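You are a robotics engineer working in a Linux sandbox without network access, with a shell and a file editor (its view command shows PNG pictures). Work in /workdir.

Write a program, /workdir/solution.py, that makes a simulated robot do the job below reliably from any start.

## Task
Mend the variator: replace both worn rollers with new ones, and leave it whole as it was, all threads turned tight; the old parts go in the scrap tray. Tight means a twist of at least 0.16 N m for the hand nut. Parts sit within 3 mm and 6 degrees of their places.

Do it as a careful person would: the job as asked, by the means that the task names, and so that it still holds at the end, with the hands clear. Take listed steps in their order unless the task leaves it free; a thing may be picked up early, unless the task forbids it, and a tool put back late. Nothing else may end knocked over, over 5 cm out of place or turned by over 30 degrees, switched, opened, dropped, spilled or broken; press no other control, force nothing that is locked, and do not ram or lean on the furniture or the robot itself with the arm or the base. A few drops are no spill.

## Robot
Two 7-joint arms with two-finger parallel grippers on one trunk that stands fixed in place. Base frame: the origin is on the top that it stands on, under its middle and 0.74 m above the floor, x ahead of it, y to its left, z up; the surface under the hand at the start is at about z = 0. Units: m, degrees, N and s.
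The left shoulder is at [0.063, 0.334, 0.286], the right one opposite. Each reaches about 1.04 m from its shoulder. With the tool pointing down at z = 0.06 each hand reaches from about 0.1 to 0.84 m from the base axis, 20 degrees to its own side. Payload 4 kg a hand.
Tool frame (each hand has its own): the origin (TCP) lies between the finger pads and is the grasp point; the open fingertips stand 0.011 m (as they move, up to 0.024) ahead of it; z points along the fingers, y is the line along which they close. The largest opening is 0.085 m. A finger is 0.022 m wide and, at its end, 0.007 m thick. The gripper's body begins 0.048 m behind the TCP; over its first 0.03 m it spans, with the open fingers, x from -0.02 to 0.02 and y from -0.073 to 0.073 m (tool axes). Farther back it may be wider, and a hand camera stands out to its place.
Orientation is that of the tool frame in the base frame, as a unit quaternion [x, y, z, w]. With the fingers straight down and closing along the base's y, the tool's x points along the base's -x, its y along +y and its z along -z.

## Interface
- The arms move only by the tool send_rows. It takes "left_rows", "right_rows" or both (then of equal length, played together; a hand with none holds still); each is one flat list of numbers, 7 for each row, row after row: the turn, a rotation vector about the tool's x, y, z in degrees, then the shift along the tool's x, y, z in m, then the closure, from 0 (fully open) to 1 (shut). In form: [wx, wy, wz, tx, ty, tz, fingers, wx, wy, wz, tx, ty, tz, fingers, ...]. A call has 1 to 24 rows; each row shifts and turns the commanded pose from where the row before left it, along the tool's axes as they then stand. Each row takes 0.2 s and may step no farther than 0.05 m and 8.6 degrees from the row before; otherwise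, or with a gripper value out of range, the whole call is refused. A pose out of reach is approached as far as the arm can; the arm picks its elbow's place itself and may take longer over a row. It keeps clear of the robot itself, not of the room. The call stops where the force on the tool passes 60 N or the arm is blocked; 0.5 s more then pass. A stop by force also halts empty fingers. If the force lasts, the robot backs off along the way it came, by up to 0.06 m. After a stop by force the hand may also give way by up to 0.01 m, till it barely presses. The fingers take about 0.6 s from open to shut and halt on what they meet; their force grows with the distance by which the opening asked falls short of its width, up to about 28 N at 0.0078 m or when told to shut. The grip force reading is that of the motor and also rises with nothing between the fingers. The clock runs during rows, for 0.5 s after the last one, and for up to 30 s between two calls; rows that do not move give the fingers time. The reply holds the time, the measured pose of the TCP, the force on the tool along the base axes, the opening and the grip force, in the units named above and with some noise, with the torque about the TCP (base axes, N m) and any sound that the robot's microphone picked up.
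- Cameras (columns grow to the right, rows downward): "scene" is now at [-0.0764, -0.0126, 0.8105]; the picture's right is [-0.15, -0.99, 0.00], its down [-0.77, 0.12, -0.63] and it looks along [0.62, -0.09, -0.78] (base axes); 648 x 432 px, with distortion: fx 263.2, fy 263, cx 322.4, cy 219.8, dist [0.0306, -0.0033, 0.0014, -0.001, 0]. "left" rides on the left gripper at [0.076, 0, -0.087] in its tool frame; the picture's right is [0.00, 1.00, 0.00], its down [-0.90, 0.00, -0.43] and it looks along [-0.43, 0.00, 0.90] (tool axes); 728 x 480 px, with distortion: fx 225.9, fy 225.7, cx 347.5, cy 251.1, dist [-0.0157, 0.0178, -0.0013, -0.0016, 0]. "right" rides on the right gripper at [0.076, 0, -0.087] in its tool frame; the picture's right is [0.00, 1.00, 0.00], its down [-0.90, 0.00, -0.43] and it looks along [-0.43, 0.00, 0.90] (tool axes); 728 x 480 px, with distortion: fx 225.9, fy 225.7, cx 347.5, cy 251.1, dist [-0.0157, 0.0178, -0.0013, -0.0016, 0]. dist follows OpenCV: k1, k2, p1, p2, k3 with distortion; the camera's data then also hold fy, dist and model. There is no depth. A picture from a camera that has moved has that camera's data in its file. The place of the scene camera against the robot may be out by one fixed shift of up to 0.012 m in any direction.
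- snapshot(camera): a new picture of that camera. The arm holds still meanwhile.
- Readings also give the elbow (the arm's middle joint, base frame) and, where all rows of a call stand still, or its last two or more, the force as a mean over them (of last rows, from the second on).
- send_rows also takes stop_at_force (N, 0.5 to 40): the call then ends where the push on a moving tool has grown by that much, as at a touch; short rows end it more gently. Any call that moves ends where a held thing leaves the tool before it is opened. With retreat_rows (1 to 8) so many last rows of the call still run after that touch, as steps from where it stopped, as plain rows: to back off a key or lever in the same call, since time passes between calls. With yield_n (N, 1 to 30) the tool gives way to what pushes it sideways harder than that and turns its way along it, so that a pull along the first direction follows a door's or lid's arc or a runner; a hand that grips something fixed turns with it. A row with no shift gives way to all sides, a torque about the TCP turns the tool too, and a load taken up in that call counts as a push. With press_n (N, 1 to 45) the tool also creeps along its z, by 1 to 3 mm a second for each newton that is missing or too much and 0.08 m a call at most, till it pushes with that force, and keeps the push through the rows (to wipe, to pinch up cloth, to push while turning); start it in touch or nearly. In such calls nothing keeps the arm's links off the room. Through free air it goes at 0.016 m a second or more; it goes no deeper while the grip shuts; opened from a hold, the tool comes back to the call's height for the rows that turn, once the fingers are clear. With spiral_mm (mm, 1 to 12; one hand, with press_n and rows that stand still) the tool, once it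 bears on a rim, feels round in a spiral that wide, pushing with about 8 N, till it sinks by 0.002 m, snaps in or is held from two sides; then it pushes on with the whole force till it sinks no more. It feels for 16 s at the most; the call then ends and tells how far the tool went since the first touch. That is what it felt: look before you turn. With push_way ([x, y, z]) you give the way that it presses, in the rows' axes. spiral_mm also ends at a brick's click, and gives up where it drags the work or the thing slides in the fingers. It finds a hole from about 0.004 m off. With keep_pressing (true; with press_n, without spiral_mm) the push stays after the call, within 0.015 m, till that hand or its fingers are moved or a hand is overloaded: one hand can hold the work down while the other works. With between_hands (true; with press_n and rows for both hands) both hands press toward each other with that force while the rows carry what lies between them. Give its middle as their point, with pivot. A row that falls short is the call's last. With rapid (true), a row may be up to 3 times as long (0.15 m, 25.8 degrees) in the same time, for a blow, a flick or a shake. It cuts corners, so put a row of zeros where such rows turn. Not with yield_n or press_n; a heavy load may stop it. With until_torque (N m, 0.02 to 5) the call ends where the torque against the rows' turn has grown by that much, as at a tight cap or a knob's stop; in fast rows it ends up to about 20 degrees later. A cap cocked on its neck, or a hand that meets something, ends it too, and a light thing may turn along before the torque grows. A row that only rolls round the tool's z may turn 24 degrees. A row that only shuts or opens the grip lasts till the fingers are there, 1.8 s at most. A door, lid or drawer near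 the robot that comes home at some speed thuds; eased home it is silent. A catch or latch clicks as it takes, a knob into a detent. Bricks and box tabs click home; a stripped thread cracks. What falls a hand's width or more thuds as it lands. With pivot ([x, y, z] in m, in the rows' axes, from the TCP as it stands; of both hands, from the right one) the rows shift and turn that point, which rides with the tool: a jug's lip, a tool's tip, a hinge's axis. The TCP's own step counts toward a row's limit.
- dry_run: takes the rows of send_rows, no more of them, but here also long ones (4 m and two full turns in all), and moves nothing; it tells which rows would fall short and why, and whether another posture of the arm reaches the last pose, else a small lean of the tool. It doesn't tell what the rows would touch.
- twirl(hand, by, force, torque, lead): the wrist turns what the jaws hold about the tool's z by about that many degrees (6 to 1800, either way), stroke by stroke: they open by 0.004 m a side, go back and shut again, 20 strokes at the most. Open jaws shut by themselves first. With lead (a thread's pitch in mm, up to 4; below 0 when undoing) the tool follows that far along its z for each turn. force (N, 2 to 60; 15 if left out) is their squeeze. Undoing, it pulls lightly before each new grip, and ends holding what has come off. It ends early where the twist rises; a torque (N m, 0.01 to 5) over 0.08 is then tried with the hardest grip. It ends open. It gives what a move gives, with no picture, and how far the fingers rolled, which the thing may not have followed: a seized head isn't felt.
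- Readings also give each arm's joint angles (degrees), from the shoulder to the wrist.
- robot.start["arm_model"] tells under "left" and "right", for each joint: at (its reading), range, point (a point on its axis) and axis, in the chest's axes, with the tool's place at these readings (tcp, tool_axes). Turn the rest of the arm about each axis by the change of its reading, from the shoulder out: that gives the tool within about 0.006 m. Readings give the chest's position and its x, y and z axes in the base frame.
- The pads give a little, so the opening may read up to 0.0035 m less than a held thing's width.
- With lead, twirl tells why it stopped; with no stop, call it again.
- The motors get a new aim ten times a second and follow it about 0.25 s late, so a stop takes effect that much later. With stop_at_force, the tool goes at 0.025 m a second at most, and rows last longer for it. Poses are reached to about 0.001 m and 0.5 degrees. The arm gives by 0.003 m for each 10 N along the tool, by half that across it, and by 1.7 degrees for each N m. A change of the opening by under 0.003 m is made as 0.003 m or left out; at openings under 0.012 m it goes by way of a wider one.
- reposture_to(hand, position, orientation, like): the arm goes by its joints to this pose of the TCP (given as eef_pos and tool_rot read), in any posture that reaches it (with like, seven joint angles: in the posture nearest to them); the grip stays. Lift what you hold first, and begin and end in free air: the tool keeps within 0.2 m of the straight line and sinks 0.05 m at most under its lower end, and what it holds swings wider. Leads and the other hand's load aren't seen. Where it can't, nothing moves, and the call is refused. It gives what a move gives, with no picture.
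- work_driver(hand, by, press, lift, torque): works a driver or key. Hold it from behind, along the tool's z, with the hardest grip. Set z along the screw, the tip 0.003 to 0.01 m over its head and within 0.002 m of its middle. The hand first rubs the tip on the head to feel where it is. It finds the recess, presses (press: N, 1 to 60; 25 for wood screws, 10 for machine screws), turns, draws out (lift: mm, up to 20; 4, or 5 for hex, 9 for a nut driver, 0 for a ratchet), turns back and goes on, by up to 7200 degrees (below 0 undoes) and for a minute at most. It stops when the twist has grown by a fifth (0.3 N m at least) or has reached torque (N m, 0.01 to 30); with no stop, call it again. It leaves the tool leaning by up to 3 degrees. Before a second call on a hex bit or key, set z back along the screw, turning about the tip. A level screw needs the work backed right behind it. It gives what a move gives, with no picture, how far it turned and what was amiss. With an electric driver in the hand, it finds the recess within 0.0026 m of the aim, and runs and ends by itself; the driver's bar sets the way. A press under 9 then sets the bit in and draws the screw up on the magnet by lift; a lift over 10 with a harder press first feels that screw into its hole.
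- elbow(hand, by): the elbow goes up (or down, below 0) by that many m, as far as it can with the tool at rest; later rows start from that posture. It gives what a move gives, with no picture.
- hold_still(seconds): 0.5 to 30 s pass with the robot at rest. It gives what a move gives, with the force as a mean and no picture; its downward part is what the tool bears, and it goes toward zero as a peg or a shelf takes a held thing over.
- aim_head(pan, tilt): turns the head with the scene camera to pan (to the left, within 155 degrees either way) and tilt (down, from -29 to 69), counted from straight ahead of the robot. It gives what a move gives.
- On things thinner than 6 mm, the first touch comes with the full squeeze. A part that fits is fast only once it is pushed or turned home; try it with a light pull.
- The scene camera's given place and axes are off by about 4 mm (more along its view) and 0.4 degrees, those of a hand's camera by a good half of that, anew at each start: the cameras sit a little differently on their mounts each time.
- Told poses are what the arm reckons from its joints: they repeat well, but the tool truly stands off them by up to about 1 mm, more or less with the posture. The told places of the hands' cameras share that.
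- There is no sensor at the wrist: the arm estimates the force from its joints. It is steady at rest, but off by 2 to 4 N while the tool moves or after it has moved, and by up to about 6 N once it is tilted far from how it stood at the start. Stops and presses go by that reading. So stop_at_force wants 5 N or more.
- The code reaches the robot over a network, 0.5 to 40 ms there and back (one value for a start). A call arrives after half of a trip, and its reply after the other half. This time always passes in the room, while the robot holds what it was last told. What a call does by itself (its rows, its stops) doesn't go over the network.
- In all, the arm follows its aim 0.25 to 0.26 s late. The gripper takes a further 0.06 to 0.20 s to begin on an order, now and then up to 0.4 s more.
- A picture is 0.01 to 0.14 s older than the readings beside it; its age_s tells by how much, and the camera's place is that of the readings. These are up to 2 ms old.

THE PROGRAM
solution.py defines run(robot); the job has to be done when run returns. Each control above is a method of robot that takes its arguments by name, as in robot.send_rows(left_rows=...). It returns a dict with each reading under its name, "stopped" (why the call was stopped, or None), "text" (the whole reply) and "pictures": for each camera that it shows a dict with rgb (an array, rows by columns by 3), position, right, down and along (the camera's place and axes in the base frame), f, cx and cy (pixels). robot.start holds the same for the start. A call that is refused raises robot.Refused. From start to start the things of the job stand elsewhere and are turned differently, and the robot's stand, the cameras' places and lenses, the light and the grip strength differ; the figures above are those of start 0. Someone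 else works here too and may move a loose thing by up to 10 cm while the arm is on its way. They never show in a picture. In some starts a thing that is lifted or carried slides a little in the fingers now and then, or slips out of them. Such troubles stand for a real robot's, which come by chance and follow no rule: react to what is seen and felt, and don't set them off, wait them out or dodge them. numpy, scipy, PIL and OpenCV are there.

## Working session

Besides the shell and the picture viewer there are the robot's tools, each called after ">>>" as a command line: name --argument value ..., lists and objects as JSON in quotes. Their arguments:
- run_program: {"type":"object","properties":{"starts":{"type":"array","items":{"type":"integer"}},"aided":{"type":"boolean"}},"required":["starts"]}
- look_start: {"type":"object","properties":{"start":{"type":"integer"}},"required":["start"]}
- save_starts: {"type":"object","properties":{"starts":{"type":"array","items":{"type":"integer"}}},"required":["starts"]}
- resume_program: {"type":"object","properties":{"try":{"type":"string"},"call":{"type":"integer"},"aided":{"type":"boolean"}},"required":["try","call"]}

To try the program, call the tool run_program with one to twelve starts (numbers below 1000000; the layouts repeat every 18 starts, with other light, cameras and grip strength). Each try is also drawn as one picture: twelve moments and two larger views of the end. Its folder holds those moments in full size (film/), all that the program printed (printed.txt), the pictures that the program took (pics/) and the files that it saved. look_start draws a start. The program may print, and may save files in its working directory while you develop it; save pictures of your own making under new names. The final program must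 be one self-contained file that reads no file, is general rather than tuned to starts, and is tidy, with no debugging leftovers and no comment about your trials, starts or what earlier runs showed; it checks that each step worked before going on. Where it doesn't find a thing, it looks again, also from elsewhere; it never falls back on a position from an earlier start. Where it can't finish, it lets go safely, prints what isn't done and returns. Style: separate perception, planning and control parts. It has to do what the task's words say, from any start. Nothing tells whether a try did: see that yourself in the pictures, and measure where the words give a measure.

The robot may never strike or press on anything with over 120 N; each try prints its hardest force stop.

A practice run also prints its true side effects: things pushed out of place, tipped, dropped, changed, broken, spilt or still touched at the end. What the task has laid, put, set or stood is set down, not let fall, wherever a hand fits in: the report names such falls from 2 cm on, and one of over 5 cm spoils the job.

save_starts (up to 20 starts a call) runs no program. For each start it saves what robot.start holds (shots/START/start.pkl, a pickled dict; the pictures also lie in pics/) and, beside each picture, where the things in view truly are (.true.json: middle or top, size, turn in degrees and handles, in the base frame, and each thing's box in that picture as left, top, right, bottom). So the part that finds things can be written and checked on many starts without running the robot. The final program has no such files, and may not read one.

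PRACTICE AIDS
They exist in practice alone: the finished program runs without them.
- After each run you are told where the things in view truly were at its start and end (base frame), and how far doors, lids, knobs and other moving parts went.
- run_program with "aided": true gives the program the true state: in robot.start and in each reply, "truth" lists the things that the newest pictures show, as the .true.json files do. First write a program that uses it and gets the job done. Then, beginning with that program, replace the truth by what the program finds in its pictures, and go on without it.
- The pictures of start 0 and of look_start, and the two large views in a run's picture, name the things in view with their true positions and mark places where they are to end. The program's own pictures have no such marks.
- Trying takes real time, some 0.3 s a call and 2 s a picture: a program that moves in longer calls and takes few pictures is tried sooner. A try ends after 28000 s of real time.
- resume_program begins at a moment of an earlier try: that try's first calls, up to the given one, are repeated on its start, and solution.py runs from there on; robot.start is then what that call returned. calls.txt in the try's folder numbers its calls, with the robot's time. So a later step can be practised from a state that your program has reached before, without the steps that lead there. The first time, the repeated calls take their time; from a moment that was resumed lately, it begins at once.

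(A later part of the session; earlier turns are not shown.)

```bash
cd /workdir; cat src/e_arm.py; sed -n 1,330p src/f_job.py
```

```text
# ======================================================================================
# Control
# ======================================================================================

ROWS_PER_CALL = 24
TOUCH = 6.0                 # N that end a careful move
WRIST_GIVE = 1.7            # degrees for each N m


class Mishap(Failure):
    """A move went amiss in a way that is worth another try."""


def closure(gap):
    return float(np.clip(1 - gap / FULL_GAP, 0, 1))


class Arm:
    """One arm: turns poses into rows, and keeps track of its commanded pose and of what it holds."""

    def __init__(self, robot, side):
        self.robot, self.side = robot, side
        self.reach = Reach(robot.start['arm_model'][side], np.array(robot.start['chest position']))
        self.part = self.in_hand = None
        self.read(robot.start)
        self.lost_at = self.pose.p      # where a part last slipped out
        self.restart()
        self.closure = closure(self.gap)

    def read(self, reply):
        self.pose = Pose(np.array(reply[self.side + '_eef_pos'], float), Rot.from_quat(reply[self.side + '_tool_rot']).as_matrix())
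        self.gap = reply[self.side + '_finger_gap']
        self.twist = reply[self.side + '_torque'][2]
        self.roll_joint = reply[self.side + '_joint angles'][6]
        return reply

    def measured(self):
        """The measured pose as a Tool."""
        yaw = bearing(self.pose.R[:, 1]) - 90
        lean = math.degrees(math.atan2(-self.pose.axis @ heading(yaw), -self.pose.axis[2]))
        about = self.reach.middle_yaw(self.pose.p) + self.roll_joint
        return Tool(self.pose.p, about + wrap(yaw - about), lean)

    def felt_twist(self):
        """The twist against a turn to the right: the mean of its reading and of what the wrist's lag tells."""
        return (self.twist + (self.measured().yaw - self.aim.yaw) / WRIST_GIVE) / 2

    def restart(self):
        """After a stop, the robot's commanded pose is the measured one."""
        self.command, self.aim = self.pose, self.measured()

    @property
    def held(self):
        """The pose of the part in the fingers."""
        return self.pose * self.in_hand

    def send(self, rows, **options):
        """Play rows; tell whether they all ran."""
        for first in range(0, len(rows), ROWS_PER_CALL):
            batch = np.array(rows[first:first + ROWS_PER_CALL], float)
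            reply = self.read(self.robot.send_rows(**{self.side + '_rows': batch.ravel().tolist()}, **options))
            for row in batch:
                self.command = self.command * Pose(row[3:6], Rot.from_rotvec(row[:3], degrees=True).as_matrix())
            stopped = reply['stopped'] or 'out of reach' in reply['text']
            if stopped:
                self.restart()
            if self.part is not None and self.gap < self.part.width - 0.004:
                part, self.part, self.lost_at = self.part, None, self.pose.p
                raise Mishap(f'the {part.name} slipped out of the fingers')
            if stopped:
                return False
        return True

    def row(self, before, after):
        step = before.inverse() * after
        return [*Rot.from_matrix(step.R).as_rotvec(degrees=True), *step.p, self.closure]

    def follow(self, stops, step=0.04, **options):
        """Go through tool poses on straight lines; tell whether the last was reached."""
        rows, before, start = [], self.command, self.aim
        for stop in stops:
            count = max(np.linalg.norm(stop.p - before.p) / step, (abs(stop.yaw - start.yaw) + abs(stop.lean - start.lean)) / 7.5)
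            if count < 0.05 and stop is not stops[-1]:
                continue
            count = max(1, math.ceil(count))
            offset = start.pose.inverse() * before
            slant = Rot.from_matrix(offset.R).as_rotvec()
            for k in range(1, count + 1):
                left = 1 - k / count
                after = start.toward(stop, k / count).pose * Pose(left * offset.p, Rot.from_rotvec(left * slant).as_matrix())
                rows.append(self.row(before, after))
                before = after
            start = stop
        arrived = self.send(rows, **options)
        if arrived:
            self.aim = stops[-1]
        return arrived

    def move(self, stops, step=0.04):
        """Go through free air; then take half of what the hand stands off its aim into account."""
        if not self.follow(stops, step):
            raise Mishap('the arm was stopped on its way')
        error = self.command.inverse() * self.pose
        self.command = self.command * Pose(error.p / 2, Rot.from_rotvec(Rot.from_matrix(error.R).as_rotvec() / 2).as_matrix())

    def feel(self, goal, force=TOUCH, step=0.005):
        """Go slowly toward a pose until something is touched or holds the hand back; tell whether it was."""
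        way = (goal.p - self.aim.p) / max(np.linalg.norm(goal.p - self.aim.p), 1e-6)
        return not self.follow([goal], step, stop_at_force=force) or (goal.p - self.pose.p) @ way > 0.002

    def set_fingers(self, gap):
        self.closure = closure(gap)
        self.send([[0] * 6 + [self.closure]])

    def take(self, part, pose, widest=0.0):
        """Shut the fingers on a part; tell whether they found it, as wide as usual or up to `widest`."""
        self.set_fingers(0)
        if not part.width - 0.0028 < self.gap < max(widest, part.width + 0.0028):
            return False
        self.hold(part, pose)
        return True

    def hold(self, part, pose):
        """Note a part as held; the fingers centre it and set its axis along or square to their closing line."""
        in_hand = self.pose.inverse() * pose
        axis = in_hand.axis * ([0, 1, 0] if part in ROLLERS and self.gap < part.width + 0.0015 else [1, 0, 1])
        normal = np.cross(in_hand.axis, axis)
        size = max(np.linalg.norm(normal), 1e-12)
        squaring = Rot.from_rotvec(normal / size * math.atan2(size, in_hand.axis @ axis)).as_matrix()
        self.part, self.in_hand = part, Pose(in_hand.p * [1, 0, 1], squaring @ in_hand.R)

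    def release(self, gap):
        self.part = None
        self.set_fingers(gap)

    def roll(self, degrees, gap, lead=0.0, per_row=14.0, **options):
        """Set the fingers, then turn about the upright tool's axis, rising by `lead` for each turn to the left."""
        rows = [[0] * 6 + [closure(gap)]] if closure(gap) != self.closure else []
        self.closure = closure(gap)
        count = max(1, math.ceil(abs(degrees) / per_row))
        rise = lead * degrees / 360
        rows += [[0, 0, -degrees / count, 0, 0, -rise / count, self.closure]] * count
        goal = Tool(self.aim.p + rise * UP, self.aim.yaw + degrees, self.aim.lean)
        arrived = self.send(rows, **options)
        if arrived:
            self.aim = goal
        return arrived

    def reposture(self, tool):
        """Go to a pose by the joints, ending with the elbow up."""
        middle = self.reach.middle_yaw(tool.p)
        like = [middle + 180, 26, 0, 89, 0, 65, tool.yaw - middle]
        reply = self.read(self.robot.reposture_to(hand=self.side, position=tool.p.tolist(), like=like,
                                                  orientation=Rot.from_matrix(tool.pose.R).as_quat().tolist()))
        self.restart()
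        if not reply['stopped'] and np.linalg.norm(self.pose.p - tool.p) < 0.003:
            self.command, self.aim = tool.pose, tool


# ======================================================================================
# The job
# ======================================================================================

WORK_YAW = -90.0            # the large parts come off and go on with the camera to the left
STROKE = 320.0              # the wrist's turn for one grip on the nut
NUT_OPENING = 0.047
TIGHT = 0.22                # N m that have to be felt; the task asks for 0.16
OVER_SPINDLE = 0.205        # height from which the hand looks at what sits on the spindle
WORN_COUNT = 2


class Repair:
    """The steps of the job. Each looks before it acts, checks what it did, and tries again if need be."""

    def __init__(self, robot):
        self.robot = robot
        self.arm = Arm(robot, 'right')
        self.reach = self.arm.reach
        self.mount, self.gain = np.zeros(6), np.ones(3)
        self.bench = None

    def steps(self):
        return [('find the variator', self.survey),
                ('undo the hand nut', lambda: self.take_off(NUT)),
                ('take the washer off', lambda: self.take_off(WASHER)),
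                ('take the dust cover off', lambda: self.take_off(COVER)),
                ('take the ramp plate off', lambda: self.take_off(PLATE)),
                ('put the worn rollers in the scrap tray', self.scrap_worn_rollers),
                ('fit the new rollers', self.fit_new_rollers),
                ('put the ramp plate on', lambda: self.put_on(PLATE)),
                ('put the dust cover on', lambda: self.put_on(COVER)),
                ('put the washer on', lambda: self.put_on(WASHER)),
                ('screw the hand nut tight', lambda: self.put_on(NUT)),
                ('check the whole', self.inspect)]

    # ---- looking and moving --------------------------------------------------------------

    def look(self):
        """A view from the hand. A held part is measured in it, since it may have slid, and then left out."""
        arm = self.arm
        view = View(self.robot.snapshot(camera='right')['pictures']['right'], arm.gap, arm.pose, self.mount, self.gain)
        if arm.part is not None:
            pose = fit_held(view, arm.part, arm.held)
            log('hold', arm.part.name, arm.in_hand, '->', pose and arm.pose.inverse() * pose)  # DEV
            if pose is not None:
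                arm.in_hand = arm.pose.inverse() * pose
            view.hide(arm.held(arm.part.outline), 3)
        return view

    def body(self, gap=0.0):
        """Points on the hand, open by at least this gap, and on what it holds."""
        arm = self.arm
        hand = hand_points(round(max(gap, arm.gap), 3))
        return hand if arm.part is None else np.vstack([hand, arm.in_hand(body_points(arm.part))])

    def go(self, goal, gap=0.0):
        """Bring the tool to a pose, clear of everything; an empty hand sets its opening on the way."""
        arm = self.arm
        route = plan_route(self.reach, self.bench.relief(), self.body(gap), arm.aim, goal)
        if gap and arm.part is None:
            arm.closure = closure(gap)
        arm.move(route, 0.04 if arm.part is None else 0.03)

    def look_over(self, point, height, yaw=None):
        tool = plan_view(self.reach, point, height, self.arm.aim.yaw if yaw is None else yaw)
        self.go(tool.raised(max(0.0, 0.012 - self.bench.relief().clearance(tool.pose(self.body())))))
        return self.look()

    def rise(self, by):
        self.arm.move([self.arm.aim.raised(by)], 0.015)

    def recover(self, mishap):
        """Get clear after a mishap, and leave empty fingers open."""
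        print(f'Trying again: {mishap}.')
        if self.arm.part is None:
            self.arm.set_fingers(max(self.arm.gap + 0.008, ROLLER_OPENING))
        self.arm.follow([self.arm.aim.raised(0.02)], 0.01)

    def persist(self, action, tries=6):
        """Repeat an action until it tells that nothing is left to do."""
        trouble = 'it did not succeed'
        for _ in range(tries):
            try:
                if action():
                    return
            except Mishap as mishap:
                trouble = str(mishap)
                self.recover(mishap)
        raise Failure(trouble)

    # ---- finding things --------------------------------------------------------------------

    def first_sight(self):
        """Roughly where the variator is: from the first pictures, else by turning the head."""
        start = self.robot.start
        middle = self.reach.shoulder + [0.45, 0.15, 0]
        centre = find_variator([View(picture) for picture in start['pictures'].values()], middle, 0.5)
        for pan, tilt in ((-15, 50), (-40, 50), (15, 50), (-15, 65), (-15, 35)):
            if centre is None:
                self.robot.aim_head(pan=pan, tilt=tilt)
                centre = find_variator([View(self.robot.snapshot(camera='scene')['pictures']['scene'])], middle, 0.5)
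        return middle[:2] if centre is None else centre

    def survey(self):
        """Find the variator, the board, the tray and the new rollers, and calibrate the hand camera."""
        arm, centre = self.arm, self.first_sight()
        left = Arm(self.robot, 'left')
        if left.pose.p[1] < 0.14:
            left.follow([Tool(np.array([0.48, 0.15, 0.42]), left.aim.yaw)])
        arm.reposture(Tool(at(centre, 0.33), WORK_YAW))
        first = self.stroke_yaws(centre)[0]
        for shift in ((0, 0), (-0.06, 0.05), (0.05, -0.04), (-0.1, -0.05)):
            if shift != (0, 0):
                arm.move([arm.aim.at_height(0.33), Tool(at(centre + shift, 0.33), WORK_YAW)])
            views = [self.look()]
            self.gain = colour_gain(views[0], centre)
            views[0].adjust(self.mount, self.gain)
            seen = find_variator(views, centre, 0.35)
            if seen is None:
                continue
            centre = seen
            for offset, z, yaw in (((0.03, -0.05), 0.28, -170), ((-0.04, 0.0), 0.23, -250), ((0, 0), 0.21, first)):
                arm.move([Tool(at(centre + offset, z), yaw)])
                views.append(self.look())
            found = calibrate_camera(views, centre)
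            log('calibration', found)  # DEV
            if found is None:
                continue
            mount, centre = found
            for view in views:
                view.adjust(mount, self.gain)
            board = find_board(views, centre)
            if board is not None:
                self.mount, self.bench = mount, Bench(board, centre)
                self.bench.tray = find_tray(views[0], board, board.pose.p, BOARD.half.max())
                for view in views[1::-1]:
                    self.note_sightings(view, NEW_ROLLER, board.pose.p, 0.5)
                log('board', board.pose, board.leaflet, len(board.rails), 'tray', self.bench.tray, [p for _, p in self.bench.loose])  # DEV
                return
            for view in views:
                view.adjust(self.mount, self.gain)
        raise Failure('the variator and its board were not found')

    def viewpoints(self, near):
        """Views from above: of a place, then of the whole board from both sides, then of one piece after another."""
        yield self.look_over(near, 0.30)
        board = self.bench.board.pose
        halves = sorted((board((x, 0, 0)) for x in (-0.17, 0.14)), key=lambda p: apart(p, near))
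        for yaw, point in zip((WORK_YAW, WORK_YAW, WORK_YAW - 180, WORK_YAW - 180), halves + halves[::-1]):
            yield self.look_over(point - 0.08 * heading(yaw), 0.36, yaw)
        for x, y in ((-0.2, 0.08), (-0.16, -0.13), (0.0, -0.19), (0.16, -0.13), (0.2, 0.08), (0.0, 0.08)):
            yield self.look_over(board((x, y, 0)), 0.25)

    def see_variator(self, view):
        """Update the spindle's place from a view; tell whether it was seen."""
        bench = self.bench
        for part in (COVER, PULLEY) if COVER in bench.stack else (PULLEY, COVER):
            pose = find_seated(view, part, bench.centre, 0.12)
            if pose is not None:
                bench.centre = pose.p[:2] if NUT in bench.stack else find_spindle(view, pose.p)
                bench.pulley = pose.p[:2]
                log('variator', pose, bench.centre)  # DEV
                return True
        return False

    def view_variator(self):
        """A view of the variator from above, with the spindle's place brought up to date."""
        for height in (0.29, 0.36, 0.30, 0.40):
            for _ in range(2):
                view = self.look_over(self.bench.centre, height)
                if not self.see_variator(view):
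                    break
                if apart(view.camera.p, self.bench.centre) < 0.025:
                    return view
        raise Failure('the variator is no longer seen')

    def over_spindle(self, yaw, gap):
        """Hover over the spindle, wherever it now is. Gives the view from there."""
        for _ in range(3):
            self.go(Tool(at(self.bench.centre, OVER_SPINDLE), yaw), gap)
            view = self.look()
            if not self.see_variator(view):
                self.view_variator()
            elif apart(self.arm.pose.p, self.bench.centre) < 0.004:
                return view
        raise Mishap('the variator was not where it had been')

    def view_seated(self, part, yaw):
        """A view that shows a part in its place on the spindle, from a second side if need be; or None."""
        for side in (yaw, yaw + math.copysign(100, self.reach.middle_yaw(self.arm.pose.p) - yaw)):
            view = self.over_spindle(side, min(part.width + 0.014, NUT_OPENING))
            if sits_at(view, part, self.bench.seated(part)):
                return view
        return None

    def note_sightings(self, view, part, near, half):
        """Note the loose parts of a kind within a square, and give their poses; scrapped rollers do not count."""
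        bench = self.bench
        if part in ROLLERS:
            for roller, pose in bench.rollers_in_place():
                view.hide(pose(roller.outline), 3)
        poses = find_loose(view, part, bench.ground(part).under, near, half)
        for pose in poses:
            bench.note(part, pose)
        return poses

    def search(self, part):
        """Look for loose parts of a kind, from one place after another."""
        for view in self.viewpoints(self.arm.lost_at):
            poses = self.note_sightings(view, part, view.camera.p, 0.3)
            log('search', part.name, poses)  # DEV
            if poses:
                return poses
        raise Failure(f'no {part.name} was found')

    # ---- picking up and setting down -------------------------------------------------------

    def choose(self, part):
        """The loose part to take next, and a grip on it or None. One that lies in the variator comes first."""
        arm, bench = self.arm, self.bench
        poses = bench.known(part) or self.search(part)
        yaw = arm.aim.yaw if part in ROLLERS else WORK_YAW
        plans = [(pose, plan_grip(bench, self.reach, part, pose, yaw)) for pose in poses]
        return min(plans, key=lambda p: (not bench.on_variator(p[0].p), p[1].cost // RELAY if p[1] else 9, apart(p[0].p, arm.pose.p)))

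    def pick_up(self, part):
        """Pick a loose part up, after looking again from just above it."""
        arm, bench = self.arm, self.bench
        before = None
        for looks in range(10):
            pose, grip = self.choose(part)
            log('pick', part.name, pose, grip)  # DEV
            if grip is None:
                view = self.look_over(pose.p, pose.p[2] + 0.16 + 0.02 * looks, arm.aim.yaw + 70 * looks)
            elif looks and (self.is_above(grip) or (looks > 2 and apart(pose.p, before.p) < 0.003)):
                self.grasp(part, pose, grip)
                return
            else:
                self.go(grip.tool.raised(HOVER), grip.opening)
                view = self.look()
            bench.forget(part, pose.p)
            for seen in self.note_sightings(view, part, pose.p, 0.13):
                if part in (COVER, PLATE):
                    seen.R = seen.R @ turn('z', pose.spin - seen.spin)
            before = pose
        raise Failure(f'no way was found to pick the {part.name} up')

    def is_above(self, grip):
        aim, goal = self.arm.aim, grip.tool.raised(HOVER)
        return np.linalg.norm(aim.p - goal.p) < 0.012 and abs(aim.yaw - goal.yaw) < 16 and abs(aim.lean - goal.lean) < 10

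    def grasp(self, part, pose, grip):
        arm = self.arm
        if not self.is_above(grip):
            self.go(grip.tool.raised(HOVER))
        arm.closure = closure(grip.opening)
        arm.move([grip.tool.raised(0.022)])
        blocked = arm.feel(grip.tool) and arm.pose.p[2] > grip.tool.p[2] + 0.003
        if blocked or not arm.take(part, pose, ROLLER_OPENING if part in ROLLERS else 0.0):
            self.bench.misses.append(grip.tool)
            raise Mishap(f'the fingers did not get hold of the {part.name}')
        self.bench.forget(part, pose.p)

    def fetch(self, part):
        """End with a loose part held the way it goes in; one that lies badly is first laid down anew."""
        arm = self.arm
        for _ in range(6):
            if arm.part is None:
                self.pick_up(part)
            if held_well(part, arm.in_hand):
                return
            self.lay_down(plan_relay(self.bench, self.reach, part, arm.in_hand, arm.aim))
        raise Failure(f'the {part.name} could not be brought into a good grip')

    def lay_down(self, tool, level=BOARD_Z):
        """Lower the held part till it touches, near the height of this tool pose, and let go."""
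        arm, part = self.arm, self.arm.part
        log('lay', part.name, tool)  # DEV
        if tool is None:
            raise Failure(f'there is no room for the {part.name}')
        self.go(tool.raised(0.02))
        if arm.feel(tool.raised(-0.002)) and arm.pose.p[2] > tool.p[2] + 0.004:
            arm.feel(tool.raised(-0.002))
        self.bench.note(part, come_to_rest(part, arm.held, level))
        arm.release(arm.gap + (0.014 if level == BOARD_Z else 0.009))
        self.rise(0.03)

    # ---- taking the variator apart -----------------------------------------------------------

    def take_off(self, part):
        def attempt():
            self.take_in_hand(part)
            self.lay_down(plan_parking(self.bench, self.reach, part, self.arm.in_hand, WORK_YAW))
            return True

        self.persist(attempt)

    def take_in_hand(self, part):
        """End with a round part held, from the spindle or from wherever it lies; it may have fallen back."""
        bench = self.bench
        if self.arm.part is None and not bench.known(part) and (part in bench.stack or part is not NUT):
            view = self.view_seated(part, self.stroke_yaws()[0] if part is NUT else WORK_YAW)
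            if view is not None:
                self.note_sightings(view, NEW_ROLLER, bench.centre, 0.2)
                if part is PLATE and bench.posts is None:
                    bench.posts = plate_spin(view, bench.seated(PLATE))
                self.lift_off(part)
                return
            if part is NUT and bench.nut_base < SPINDLE_TOP - 0.003:
                raise Mishap('the hand nut is not seen on the spindle')
            bench.stack = [other for other in bench.stack if other is not part]
        self.fetch(part)

    def lift_off(self, part):
        arm, bench = self.arm, self.bench
        if part is NUT:
            self.unscrew_nut()
        else:
            self.grip_on_spindle(part)
        bench.stack = [other for other in bench.stack if other is not part]
        arm.move([arm.aim.at_height(SPINDLE_TOP + 0.012 + part.grip)], 0.01)

    def grip_on_spindle(self, part):
        """Take a part that sits on the spindle, also if it is caught a little too high."""
        arm, bench = self.arm, self.bench
        tool = Tool(bench.seated(part).p + part.grip * UP, WORK_YAW)
        arm.move([tool.at_height(arm.aim.p[2]), tool.at_height(SPINDLE_TOP + 0.03), tool.raised(0.018)], 0.02)
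```

```bash
cd /workdir; sed -n 330,670p src/f_job.py
```

```text
        arm.move([tool.at_height(arm.aim.p[2]), tool.at_height(SPINDLE_TOP + 0.03), tool.raised(0.018)], 0.02)
        if arm.feel(tool) and arm.pose.p[2] > tool.p[2] + 0.003:
            tool = tool.at_height(arm.pose.p[2] + 0.003)
            arm.move([tool])
        if not arm.take(part, upright(tool.p - part.grip * UP, bench.posts - 30 if part is PLATE else 0.0)):
            raise Mishap(f'the fingers missed the {part.name}')

    def stroke_yaws(self, centre=None):
        """The two ends of a stroke of the wrist."""
        middle = self.reach.middle_yaw(at(self.bench.centre if centre is None else centre, 0))
        return middle - STROKE / 2, middle + STROKE / 2

    def regrip_nut(self, yaw):
        """Bring open fingers round the nut on its thread, with this yaw."""
        arm = self.arm
        arm.part = None
        tool = Tool(self.bench.seated(NUT).p + NUT.grip * UP, yaw)
        if arm.pose.p[2] > tool.p[2] + 0.016:
            arm.set_fingers(NUT_OPENING)
            self.go(tool.raised(0.022))
            if arm.feel(tool):
                raise Mishap('the fingers came down on the hand nut')
        elif not arm.roll(yaw - arm.aim.yaw, NUT_OPENING):
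            raise Mishap('the wrist was stopped at the nut')
        elif np.linalg.norm(arm.pose.p - tool.p) > 0.0008 or abs(arm.aim.lean) > 1:
            arm.move([tool])

    def turn_nut(self, degrees, **options):
        """Shut the fingers and turn the nut, to the left if above 0; tell whether it went all the way."""
        arm, bench = self.arm, self.bench
        before = arm.aim.yaw
        free = arm.roll(degrees, 0, THREAD_PITCH, **options)
        bench.nut_base = float(np.clip(bench.nut_base + THREAD_PITCH * (arm.aim.yaw - before) / 360, NUT.seat, SPINDLE_TOP + 0.001))
        log('stroke', free, arm.aim.yaw, arm.measured().yaw - arm.aim.yaw, arm.twist, bench.nut_base)  # DEV
        if abs(arm.gap - NUT.width) > 0.003:
            raise Mishap('the fingers lost the hand nut')
        return free

    def nut_comes_free(self):
        """Pull lightly at the nut."""
        start = self.arm.aim
        if not self.arm.feel(start.raised(0.004), step=0.001):
            return True
        self.arm.follow([start])
        return False

    def unscrew_nut(self):
        arm = self.arm
        for _ in range(12):
            self.regrip_nut(self.stroke_yaws()[0])
            self.turn_nut(STROKE)
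            if self.bench.nut_base > SPINDLE_TOP - 0.002 and self.nut_comes_free():
                arm.hold(NUT, upright(arm.pose.p - NUT.grip * UP))
                return
        raise Failure('the hand nut does not come off')

    # ---- the rollers -----------------------------------------------------------------------

    def read_channels(self):
        """Look into the open pulley; note each channel's bearing and what it holds, and any roller astray."""
        bench = self.bench
        view = self.view_variator()
        spin = pulley_spin(view, bench.pulley)
        bench.posts += wrap(spin + 30 - bench.posts, 60)
        bench.channels = [(spin + 60 * k, channel_content(view, bench.pulley, spin + 60 * k)) for k in range(CHANNELS)]
        bench.loose = [(part, pose) for part, pose in bench.loose if not bench.on_variator(pose.p)]
        for part in ROLLERS:
            self.note_sightings(view, part, bench.centre, COVER.radius)
        log('channels', bench.pulley, spin, bench.posts, [p and p.name[0] for _, p in bench.channels], [p for _, p in bench.loose if bench.on_variator(p.p)])  # DEV

    def channels_with(self, kind):
        return [angle for angle, part in self.bench.channels if part is kind]

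    def channel_tool(self, angle, tips):
        """The tool pose over a channel, closing across it, with shut fingertips at this height."""
        p = at(channel_pose(self.bench.pulley, angle).p, tips + tip_reach(NEW_ROLLER.width))
        middle = self.reach.middle_yaw(p)
        return Tool(p, middle + wrap(angle - middle, 180))

    def lift_roller(self, part, angle):
        """Take a roller out of its channel, by as much of its faces as stands over the walls."""
        arm = self.arm
        tips = WALL_Z + 0.002
        self.go(self.channel_tool(angle, 0.13), ROLLER_OPENING)
        arm.move([self.channel_tool(angle, tips + 0.012)])
        for _ in range(4):
            if arm.feel(self.channel_tool(angle, tips)) and arm.pose.p[2] > self.channel_tool(angle, tips + 0.004).p[2]:
                raise Mishap('the fingers came down on the pulley')
            if arm.take(part, channel_pose(self.bench.pulley, angle)):
                self.rise(0.03)
                return
            tips += 0.0015 if arm.gap > part.width else -0.0015
            arm.set_fingers(ROLLER_OPENING)
        raise Mishap(f'the fingers missed the {part.name}')

    def see_tray(self, view):
        """Update the tray's pose and what lies in it from a view; tell whether it was seen."""
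        bench = self.bench
        near = bench.board.pose.p if bench.tray is None else bench.tray.p
        tray = find_tray(view, bench.board, near, 0.4 if bench.tray is None else 0.13)
        if tray is not None:
            bench.move_tray(tray, scrap_in_tray(view, tray), hidden=self.arm.part is not None)
        log('tray', tray, [pose for _, pose in bench.loose if bench.in_tray(pose.p)])  # DEV
        return tray is not None

    def find_the_tray(self):
        near = self.bench.board.pose.p if self.bench.tray is None else self.bench.tray.p
        if not any(self.see_tray(view) for view in self.viewpoints(near)):
            raise Failure('the scrap tray was not found')

    def scrap_held(self):
        """Lay the held roller in the scrap tray."""
        arm, bench = self.arm, self.bench
        if bench.tray is None:
            self.find_the_tray()
        for _ in range(4):
            tool = plan_scrapping(bench, self.reach, arm.part, arm.in_hand)
            if tool is not None:
                self.go(tool.raised(0.075))
                view = self.look()
            if tool is None or not self.see_tray(view):
                self.find_the_tray()
                continue
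            tool = plan_scrapping(bench, self.reach, arm.part, arm.in_hand)
            if tool is not None and apart(tool.p, arm.aim.p) < 0.05:
                self.lay_down(tool, bench.tray.p[2] + TRAY_FLOOR)
                return
        raise Failure('no way was found into the scrap tray')

    def scrap_worn_rollers(self):
        """Empty the channels of worn rollers. One that is lost on its way is sought again at the end."""
        try:
            self.persist(self.scrap_one, tries=12)
        except Failure:
            astray = any(self.bench.on_variator(pose.p) for pose in self.bench.known(WORN_ROLLER))
            if astray or self.arm.part is not None or len(self.channels_with(None)) < WORN_COUNT:
                raise

    def scrap_one(self):
        """Bring a worn roller into the tray, from its channel or from where it fell; tell whether none was left."""
        if self.arm.part is None:
            if PLATE not in self.bench.stack:
                self.read_channels()
            worn = self.channels_with(WORN_ROLLER)
            if worn:
                self.lift_roller(WORN_ROLLER, worn[0])
            else:
                if len(self.bench.scrap()) < WORN_COUNT:
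                    self.find_the_tray()
                if len(self.bench.scrap()) >= WORN_COUNT:
                    return True
                self.pick_up(WORN_ROLLER)
        self.scrap_held()
        return False

    def fit_new_rollers(self):
        self.persist(self.fit_one, tries=14)

    def fit_one(self):
        """Lay a new roller in an empty channel; tell whether none was left to fill."""
        arm = self.arm
        if arm.part is None:
            self.read_channels()
            if len(self.channels_with(NEW_ROLLER)) == CHANNELS:
                return True
        self.fetch(NEW_ROLLER)
        self.read_channels()
        if not self.channels_with(None):
            raise Failure('no empty channel is seen')
        angle = self.channels_with(None)[0]
        tool = self.channel_tool(angle, WALL_Z + 0.0015)
        offset = (tool.pose * arm.in_hand).p - channel_pose(self.bench.pulley, angle).p - 0.0015 * heading(angle)
        tool = Tool(tool.p - at(offset, min(offset[2], 0)), tool.yaw)
        self.go(tool.raised(0.035))
        arm.move([tool.raised(0.016)])
        if arm.feel(tool) and arm.pose.p[2] > tool.p[2] + 0.004:
            raise Mishap('the new roller did not go into its channel')
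        arm.release(ROLLER_OPENING)
        self.rise(0.03)
        return False

    # ---- building the variator up ----------------------------------------------------------

    def put_on(self, part):
        self.persist(lambda: self.try_putting_on(part), tries=10)

    def try_putting_on(self, part):
        arm, bench = self.arm, self.bench
        if part not in bench.stack:
            yaw = self.bring_over_spindle(part)
            if part is NUT:
                self.start_thread(yaw)
            else:
                self.lower_onto_seat(part, yaw)
            bench.stack.append(part)
        if part is NUT:
            self.screw_nut_down()
        arm.move([arm.aim.at_height(OVER_SPINDLE)], 0.02)
        if self.view_seated(part, arm.aim.yaw) is None:
            if part is not NUT:
                bench.stack.remove(part)
            raise Mishap(f'the {part.name} is not seen in its place')
        return True

    def seating_tool(self, part, yaw, base):
        """The tool pose that holds the part level on the spindle's axis, its underside at `base`."""
        lean = tipped(self.arm.in_hand)
        tool = Tool(np.zeros(3), yaw, lean if abs(lean) > 1.5 else 0.0)
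        return Tool(at(self.bench.centre, base) - (tool.pose * self.arm.in_hand).p, tool.yaw, tool.lean)

    def seating_yaw(self, part):
        """The yaw that gives the part the turn it had; the plate's shoes have to meet the posts."""
        arm = self.arm
        if part is NUT:
            return self.stroke_yaws()[1]
        change = wrap(self.bench.posts - 30 - arm.held.spin, 120) if part is PLATE else -arm.held.spin
        yaw = self.reach.tool(at(self.bench.centre, 0), arm.aim.yaw + change).yaw
        yaws = (yaw, yaw + 120, yaw - 120)
        return next((y for y in yaws if self.reach.allows(self.seating_tool(part, y, part.seat))), yaw)

    def bring_over_spindle(self, part):
        """Hold a part just over the spindle's tip, with both measured. Gives the tool's yaw."""
        arm, bench = self.arm, self.bench
        if arm.part is not None:
            self.see_variator(self.look_over(bench.centre + 0.035 * heading(arm.aim.yaw)[:2], 0.31))
        self.take_in_hand(part)
        self.go(self.seating_tool(part, self.seating_yaw(part), SPINDLE_TOP + 0.014))
        view = self.look()
        if not held_well(part, arm.in_hand):
            raise Mishap(f'the {part.name} has turned in the fingers')
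        if part in (WASHER, NUT):
            self.see_variator(view)
        yaw = self.seating_yaw(part)
        arm.move([self.seating_tool(part, yaw, SPINDLE_TOP + 0.006)])
        return yaw

    def lower_onto_seat(self, part, yaw):
        arm = self.arm
        seat = self.seating_tool(part, yaw, part.seat)
        for _ in range(2):
            touched = arm.feel(seat.raised(-0.004))
            log('seat', part.name, touched, arm.pose.p - seat.p)  # DEV
            if touched and arm.pose.p[2] < seat.p[2] + 0.002:
                arm.release(part.width + 0.014)
                return
        arm.move([seat.raised(SPINDLE_TOP + 0.012 - part.seat)], 0.01)
        raise Mishap(f'the {part.name} did not come down on its seat')

    def start_thread(self, yaw):
        """Set the nut on the spindle's tip, give it most of a turn, and feel that it holds."""
        arm = self.arm
        on_tip = self.seating_tool(NUT, yaw, SPINDLE_TOP - 0.001)
        touched = arm.feel(on_tip.raised(-0.006), step=0.002)
        log('nut touch', touched, arm.pose.p - on_tip.p)  # DEV
        if not touched:
            raise Mishap('the hand nut did not meet the spindle')
        base = SPINDLE_TOP - 0.001 + arm.pose.p[2] - on_tip.p[2]
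        arm.follow([self.seating_tool(NUT, yaw - a, base - THREAD_PITCH * a / 360) for a in np.linspace(0, STROKE, 24)[1:]])
        if self.nut_comes_free():
            raise Mishap('the thread did not take')
        self.bench.nut_base = SPINDLE_TOP - 0.001 - THREAD_PITCH * STROKE / 360

    def screw_nut_down(self):
        bench = self.bench
        for _ in range(14):
            self.regrip_nut(self.stroke_yaws()[1])
            if self.turn_nut(-STROKE, until_torque=0.25) and bench.nut_base > NUT.seat:
                continue
            if all(self.tighten() for _ in range(2)):
                if bench.nut_base > NUT.seat + 0.004:
                    self.lift_off(NUT)
                    raise Mishap('the hand nut jammed on its way down')
                bench.nut_base = NUT.seat
                return
        raise Failure('the hand nut does not get tight')

    def tighten(self):
        """Turn the nut on by small steps, then open fingers likewise; tell whether its twist was enough higher."""
        def twists(gap, count):
            felt = []
            for _ in range(count):
                self.arm.roll(-8, gap, per_row=3)
                felt.append(self.arm.felt_twist())
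            return felt

        end = self.stroke_yaws()[0]
        if self.arm.aim.yaw < end + 70:
            self.regrip_nut(end + 140)
        holding, idle = twists(0, 5)[-3:], twists(NUT_OPENING, 3)
        log('tighten', holding, idle)  # DEV
        return np.mean(holding) - np.mean(idle) > TIGHT

    # ---- the end ---------------------------------------------------------------------------

    def inspect(self):
        """See that the variator is whole and the old rollers are in the tray."""
        if self.view_seated(COVER, self.arm.aim.yaw) is None:
            raise Failure('the variator does not look whole')
        self.find_the_tray()
        self.persist(self.scrap_one)

    def lay_aside(self):
        """Set the held part down where there is room, else on whatever lies straight below."""
        arm, bench = self.arm, self.bench
        if arm.part in ROLLERS or not held_well(arm.part, arm.in_hand):
            tool = plan_relay(bench, self.reach, arm.part, arm.in_hand, arm.aim)
        else:
            tool = plan_parking(bench, self.reach, arm.part, arm.in_hand, WORK_YAW)
        self.lay_down(tool or arm.aim.raised(-bench.relief().clearance(arm.pose(self.body()))))

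    def withdraw(self):
        """Set down whatever is still held, and bring the hand clear."""
        arm = self.arm
        for _ in range(3):
            try:
                if arm.part is not None:
                    self.lay_aside()
            except Mishap as mishap:
                self.recover(mishap)
        if arm.part is None and arm.closure > closure(arm.gap + 0.004):
            arm.set_fingers(arm.gap + 0.012)
        high = arm.aim.at_height(max(arm.aim.p[2], 0.25))
        arm.follow([high if self.reach.allows(high, PASSING) else self.reach.gate(high)], 0.02)


def run(robot):
    repair = Repair(robot)
    steps = repair.steps()
    for number, (name, step) in enumerate(steps):
        if skip(repair, number):  # DEV
            continue  # DEV
        try:
            step()
        except (Failure, robot.Refused) as trouble:
            repair.withdraw()
            print(f'Could not {name}: {trouble}. Not done:', '; '.join(name for name, _ in steps[number:]) + '.')
            return
    repair.withdraw()
    print('The variator is mended.')
```

```bash
cd /workdir; cat dev/t1.py; cat dev/wrap.py; cat build.py; ls runs | tail -30
```

```text
import sys,glob,pickle
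exec(''.join(open(f).read() for f in sorted(glob.glob('/workdir/src/[a-f]_*.py'))))
np.set_printoptions(suppress=True, linewidth=200, precision=2)
CAL=np.load('/workdir/dev/cal0.npy')
GAPS={'005f0':0.044,'005g':0.0355,'005g2':0.0355,'005h':0.05,'005h2':0.05,'006w0':0.034,'006w1':0.034,'006w2':0.05,'006c0':0.05,'006c1':0.05,'006c2':0.028,'006c3':0.028,'006c4':0.028,'006c5':0.028,'006r0':0.05,'006r1':0.05,'006r2':0.05,'006r3':0.05,'007p0':0.03,'007p1':0.03,'007p2':0.05}
def old(run,name,cal=CAL):
    d=pickle.load(open(glob.glob(f'/workdir/runs/{run}*/{name}.pkl')[0],'rb'))
    v=View(d['pic'],d.get('gap',GAPS.get(run+name,0.085)),Pose(np.array(d['p']),Rot.from_quat(d['q']).as_matrix()),cal); v.truth=d.get('truth'); v.name=run+name
    return v
def shot(k,cam):
    s=pickle.load(open(f'/workdir/shots/{k}/start.pkl','rb'))
    if cam=='scene': return View(s['pictures'][cam])
    return View(s['pictures'][cam],s[cam+'_finger_gap'],Pose(np.array(s[cam+'_eef_pos']),Rot.from_quat(s[cam+'_tool_rot']).as_matrix()))
def show(ims,cols=2,f='/workdir/v.png'):
    ims=list(ims)
    while len(ims)%cols: ims.append(np.zeros_like(ims[0]))
    cv2.imwrite(f,np.vstack([np.hstack(ims[i:i+cols]) for i in range(0,len(ims),cols)])[:,:,::-1])
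def log(*a): pass
def replies(run):
    f=open(rundir(run)+'/replies.pkl','rb'); out=[]
    while True:
        try: out.append(pickle.load(f))
        except Exception: break
    return out
def state(run,n):
    import base64,zlib
    W=open('/workdir/dev/wrap.py').read(); exec(W[W.index('def _load'):W.index('def skip')],globals())
    d=rundir(run)
    st=pickle.loads(zlib.decompress(base64.b64decode(open(f'{d}/state{n}.txt').read())))
    class S: pass
    s=S(); vars(s).update({k:_load(v,None) for k,v in st['vars'].items()}); s.call=st['call']; return s
def views(run,mount=None,gain=None,call0=0):
    """{call number: View} of all right-hand snapshots of a run"""
    if mount is None:
        d=rundir(run)
        ns=[int(f.split('state')[-1][:-4]) for f in glob.glob(d+'/state*.txt')]
        s=state(run,max(ns)); mount,gain=s.mount,s.gain; call0=state(run,min(ns)).call
    out={}; last=None
    for n,(name,kw,rep) in enumerate(replies(run)):
        if 'right_eef_pos' in rep: last=rep
        if name=='snapshot' and kw['camera']=='right':
            pic=dict(rep['pictures']['right']); pic['rgb']=cv2.imdecode(pic['png'],1)
            v=View(pic,last['right_finger_gap'],Pose(np.array(last['right_eef_pos']),Rot.from_quat(last['right_tool_rot']).as_matrix()),mount,gain)
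            v.truth=rep.get('truth'); out[n+call0]=v
    return out
def label(im,t):
    im=im.copy(); cv2.putText(im,str(t),(5,22),0,0.7,(255,0,0),2); return im
def P(p): return None if p is None else f'<{np.round(p.p*1000,1).tolist()} ax{np.round(np.degrees(p.axis[:2]),1).tolist()} sp{p.spin:.1f}>'
def things(v,name):
    t=v.truth or []
    return [x for x in (t.get('things',t) if isinstance(t,dict) else t) if x['name']==name]
def draw(v,items,s=4,at_=None,size=(320,260)):
    im=cv2.resize(v.rgb,None,fx=s,fy=s,interpolation=cv2.INTER_CUBIC)
    for part,pose,col in items:
      if pose is None: continue
      for sh in part.shapes:
        pts,_=silhouette(v,pose,sh[0])
        for u in v.project(pose(pts)): cv2.circle(im,tuple(np.rint((u+0.5)*s-0.5).astype(int).tolist()),1,col,-1)
    if at_ is None: return im
    u=(v.project(np.array(at_))*s).astype(int); u=np.clip(u,size,(im.shape[1]-size[0],im.shape[0]-size[1]))
    return im[u[1]-size[1]:u[1]+size[1],u[0]-size[0]:u[0]+size[0]]
def calls(run,pat):
    """snapshot call numbers whose following log lines match"""
    import re
    out=[];last=None
    for l in open(rundir(run)+'/log.txt'):
        m=re.match(r'(\d+) snap',l)
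        if m: last=int(m.group(1))
        elif re.search(pat,l) and last not in out: out.append(last)
    return out

def rundir(run): return sorted(glob.glob(f'/workdir/runs/{run}*'),key=len)[0]


# ---------------- dev wrapper ----------------
import pickle, base64, time, traceback, builtins, zlib
np.set_printoptions(suppress=True, linewidth=250, precision=4)
_LOG = open('log.txt', 'w')
def _fmt(x):
    if isinstance(x, Pose): return f'<{np.round(x.p*1000,1).tolist()} ax{np.round(np.degrees(x.axis[:2]),1).tolist()} sp{x.spin:.1f}>'
    if isinstance(x, Tool): return f'T<{np.round(x.p*1000,1).tolist()} y{x.yaw:.1f} l{x.lean:.1f}>'
    if isinstance(x, Grip): return f'G({_fmt(x.tool)} cost={x.cost:.0f})'
    if isinstance(x, np.ndarray): return str(np.round(x * 1000, 1).tolist())
    if isinstance(x, (list, tuple)): return '[' + ' '.join(_fmt(y) for y in x) + ']'
    if isinstance(x, (float, np.floating)): return f'{x:.4g}'
    return str(x)
def log(*a): builtins.print('   ', *[_fmt(x) for x in a], file=_LOG, flush=True)
def print(*a):
    builtins.print(*a); builtins.print('!!!', *a, file=_LOG, flush=True)
_REPAIR = []
def _chaos(s, name, kw):
    '''practice only: let a carried part go on purpose, to see how the program recovers'''
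    if not CHAOS or name != 'send_rows' or not _REPAIR or 'right_rows' not in kw or len(kw) > 1: return None
    arm = _REPAIR[0].arm
    rows = np.reshape(kw['right_rows'], (-1, 7)).copy()
    if arm.part is None or len(rows) < 4 or rows[-1, 6] < 0.99 or np.linalg.norm(rows[:, 3:6], axis=1).sum() < 0.08: return None
    if not hasattr(s, 'rng'):
        s.rng = np.random.default_rng(int(s.start['pictures']['scene']['rgb'].sum()) if 'scene' in s.start.get('pictures', {}) else 1); s.hits = {}
    low = arm.pose.p[2] < 0.08
    if s.hits.get(arm.part.name, 0) >= 3 or s.rng.random() > (CHAOS[0] if low else CHAOS[1]): return None
    s.hits[arm.part.name] = s.hits.get(arm.part.name, 0) + 1
    k = int(s.rng.integers(3, 7)) if low and s.rng.random() > CHAOS[2] else int(s.rng.integers(1, len(rows)))
    k = min(k, len(rows) - 1)
    rows = np.vstack([rows[:k + 1], np.tile([0, 0, 0, 0, 0, 0, 1.0], (4, 1))])[:24]
    rows[k:k + 2, 6] = closure(arm.gap + 0.008)
    kw['right_rows'] = rows.ravel().tolist()
    return f'INJECTED drop of {arm.part.name} at row {k}'
class _Spy:
    def __init__(s, robot):
        s._r = robot; s.n = CALL0; s.start = robot.start; s.Refused = robot.Refused; s.truth = {}; s.cpu = time.process_time()
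        s.out = open('replies.pkl', 'wb'); pickle.dump(('start', {}, s._plain(robot.start)), s.out)
    def _plain(s, rep):
        rep = dict(rep)
        rep['pictures'] = {k: {**v, 'rgb': None, 'png': cv2.imencode('.png', v['rgb'])[1]} for k, v in (rep.get('pictures') or {}).items()}
        return rep
    def __getattr__(s, name):
        if name == 'rng': raise AttributeError
        f = getattr(s._r, name)
        def call(**kw):
            cpu = time.process_time() - s.cpu
            hit = _chaos(s, name, kw)
            rep = f(**kw); s.n += 1
            if hit: rep = {**rep, 'stopped': hit}
            pickle.dump((name, kw, s._plain(rep)), s.out); s.out.flush()
            rows = kw.get('right_rows') or kw.get('left_rows') or []
            opts = ' '.join(f'{k[:5]}={v}' for k, v in kw.items() if k in ('stop_at_force', 'until_torque'))
            extra = [l for l in rep['text'].split('\n') if any(w in l for w in ('sound', 'heard', 'out of reach'))]
            if name != 'snapshot': R = Rot.from_quat(rep['right_tool_rot']).as_matrix(); j = rep['right_joint angles']
            if name == 'snapshot': builtins.print(f'{s.n} snap', f'cpu{cpu:.1f}' if cpu > 0.4 else '', file=_LOG)
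            else: builtins.print(f"{s.n} {rep['clock']:.1f} {name[:4]} {len(rows)//7 or ''} {opts} {np.round(np.array(rep['right_eef_pos'])*1000,1).tolist()} y{bearing(R[:,1])-90:.1f} g{rep['right_finger_gap']*1000:.1f} F{rep['right_ft_force']} Tz{rep['right_torque'][2]} j{j[2]:.0f},{j[6]:.0f}",
                           f'cpu{cpu:.1f}' if cpu > 0.4 else '', (rep['stopped'] or '')[:70], *[e[:150] for e in extra], file=_LOG, flush=True)
            t = rep.get('truth')
            if name == 'snapshot' and t:
                for x in (t.get('things', t) if isinstance(t, dict) else t):
                    line = f"{x['name']} {np.round(np.array(x.get('centre', x.get('top', [0,0,0])))*1000).astype(int).tolist()} yaw {x.get('yaw')} tilt {x.get('tilt')}"
                    if line not in s.truth and s.truth.get('on'): builtins.print('      T', line, file=_LOG)
                    s.truth[line] = 1
                s.truth['on'] = 1
            s.cpu = time.process_time()
            return rep
        return call
def _dump(o):
    if isinstance(o, Part): return ('@part', o.name)
    if isinstance(o, (Pose, Tool, Board, Reach, Arm, Bench)):
        d = {k: _dump(v) for k, v in vars(o).items() if k not in ('robot', 'bare', 'grid', 'far')}
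        return ('@' + type(o).__name__, d)
    if isinstance(o, (list, tuple)): return ('@seq', type(o) is tuple, [_dump(x) for x in o])
    return o
def _load(o, robot):
    if isinstance(o, tuple):
        if o[0] == '@part': return next(p for p in globals().values() if isinstance(p, Part) and p.name == o[1])
        if o[0] == '@seq': r = [_load(x, robot) for x in o[2]]; return tuple(r) if o[1] else r
        d = {k: _load(v, robot) for k, v in o[1].items()}; cls = globals()[o[0][1:]]
        x = Bench(d['board'], d['centre']) if cls is Bench else cls.__new__(cls)
        vars(x).update(d)
        if cls is Arm: x.robot = robot
        return x
    return o
def skip(repair, number):
    _REPAIR[:] = [repair]
    if number < STEP0: return True
    if number > STEP1: raise SystemExit
    if number == STEP0 and STATE:
        vars(repair).update({k: _load(v, repair.robot) for k, v in pickle.loads(zlib.decompress(base64.b64decode(STATE)))['vars'].items()})
    state = {'vars': {k: _dump(v) for k, v in vars(repair).items() if k != 'robot'}, 'call': repair.robot.n, 'start': {k: repair.robot.start[k] for k in ('arm_model', 'chest position')}}
    open(f'state{number}.txt', 'wb').write(base64.b64encode(zlib.compress(pickle.dumps(state))))
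    builtins.print(f'=== step {number} {repair.steps()[number][0]} (after call {repair.robot.n})', file=_LOG, flush=True)
    return False
_run = run
def run(robot):
    spy = _Spy(robot)
    if STATE: spy.start = {**pickle.loads(zlib.decompress(base64.b64decode(STATE)))['start'], **robot.start}
    try: _run(spy)
    except SystemExit: pass
    except Exception:
        traceback.print_exc(file=_LOG); _LOG.flush(); raise
"""build.py final | dev [--until N] [--from RUN STEP]"""
import sys,glob,pickle,base64,zlib
src=''.join(open(f).read() for f in sorted(glob.glob('/workdir/src/[a-z]_*.py')))
a=sys.argv[1:]
if a[0]=='final':
    out=''.join(l for l in src.splitlines(True) if not l.rstrip().endswith('# DEV'))
else:
    s0,s1,state,call=0,99,'',0
    if '--until' in a: s1=int(a[a.index('--until')+1])
    if '--from' in a:
        run,s0=a[a.index('--from')+1],int(a[a.index('--from')+2])
        d=sorted(glob.glob(f'/workdir/runs/{run}*'),key=len)[0]
        state=open(f'{d}/state{s0}.txt').read(); call=pickle.loads(zlib.decompress(base64.b64decode(state)))['call']
        print('resume',d.split('/')[-1],'call',call)
    chaos=eval(a[a.index('--chaos')+1]) if '--chaos' in a else None
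    out=src+f'\nCHAOS={chaos}\nSTEP0,STEP1,CALL0,STATE={s0},{s1},{call},{state!r}\n'+open('/workdir/dev/wrap.py').read()
open('/workdir/solution.py','w').write(out); compile(out,'s','exec'); print(len(out.splitlines()),'lines')
016_start7
016_start8
017_start10
017_start11
017_start12
017_start14
017_start15
017_start16
017_start17
017_start19
017_start20
017_start21
017_start22
017_start9
018_start23
018_start24
018_start25
018_start26
019_start23
019_start27
019_start28
019_start29
019_start30
019_start31
019_start32
019_start33
019_start34
019_start35
019_start36
019_start37
```

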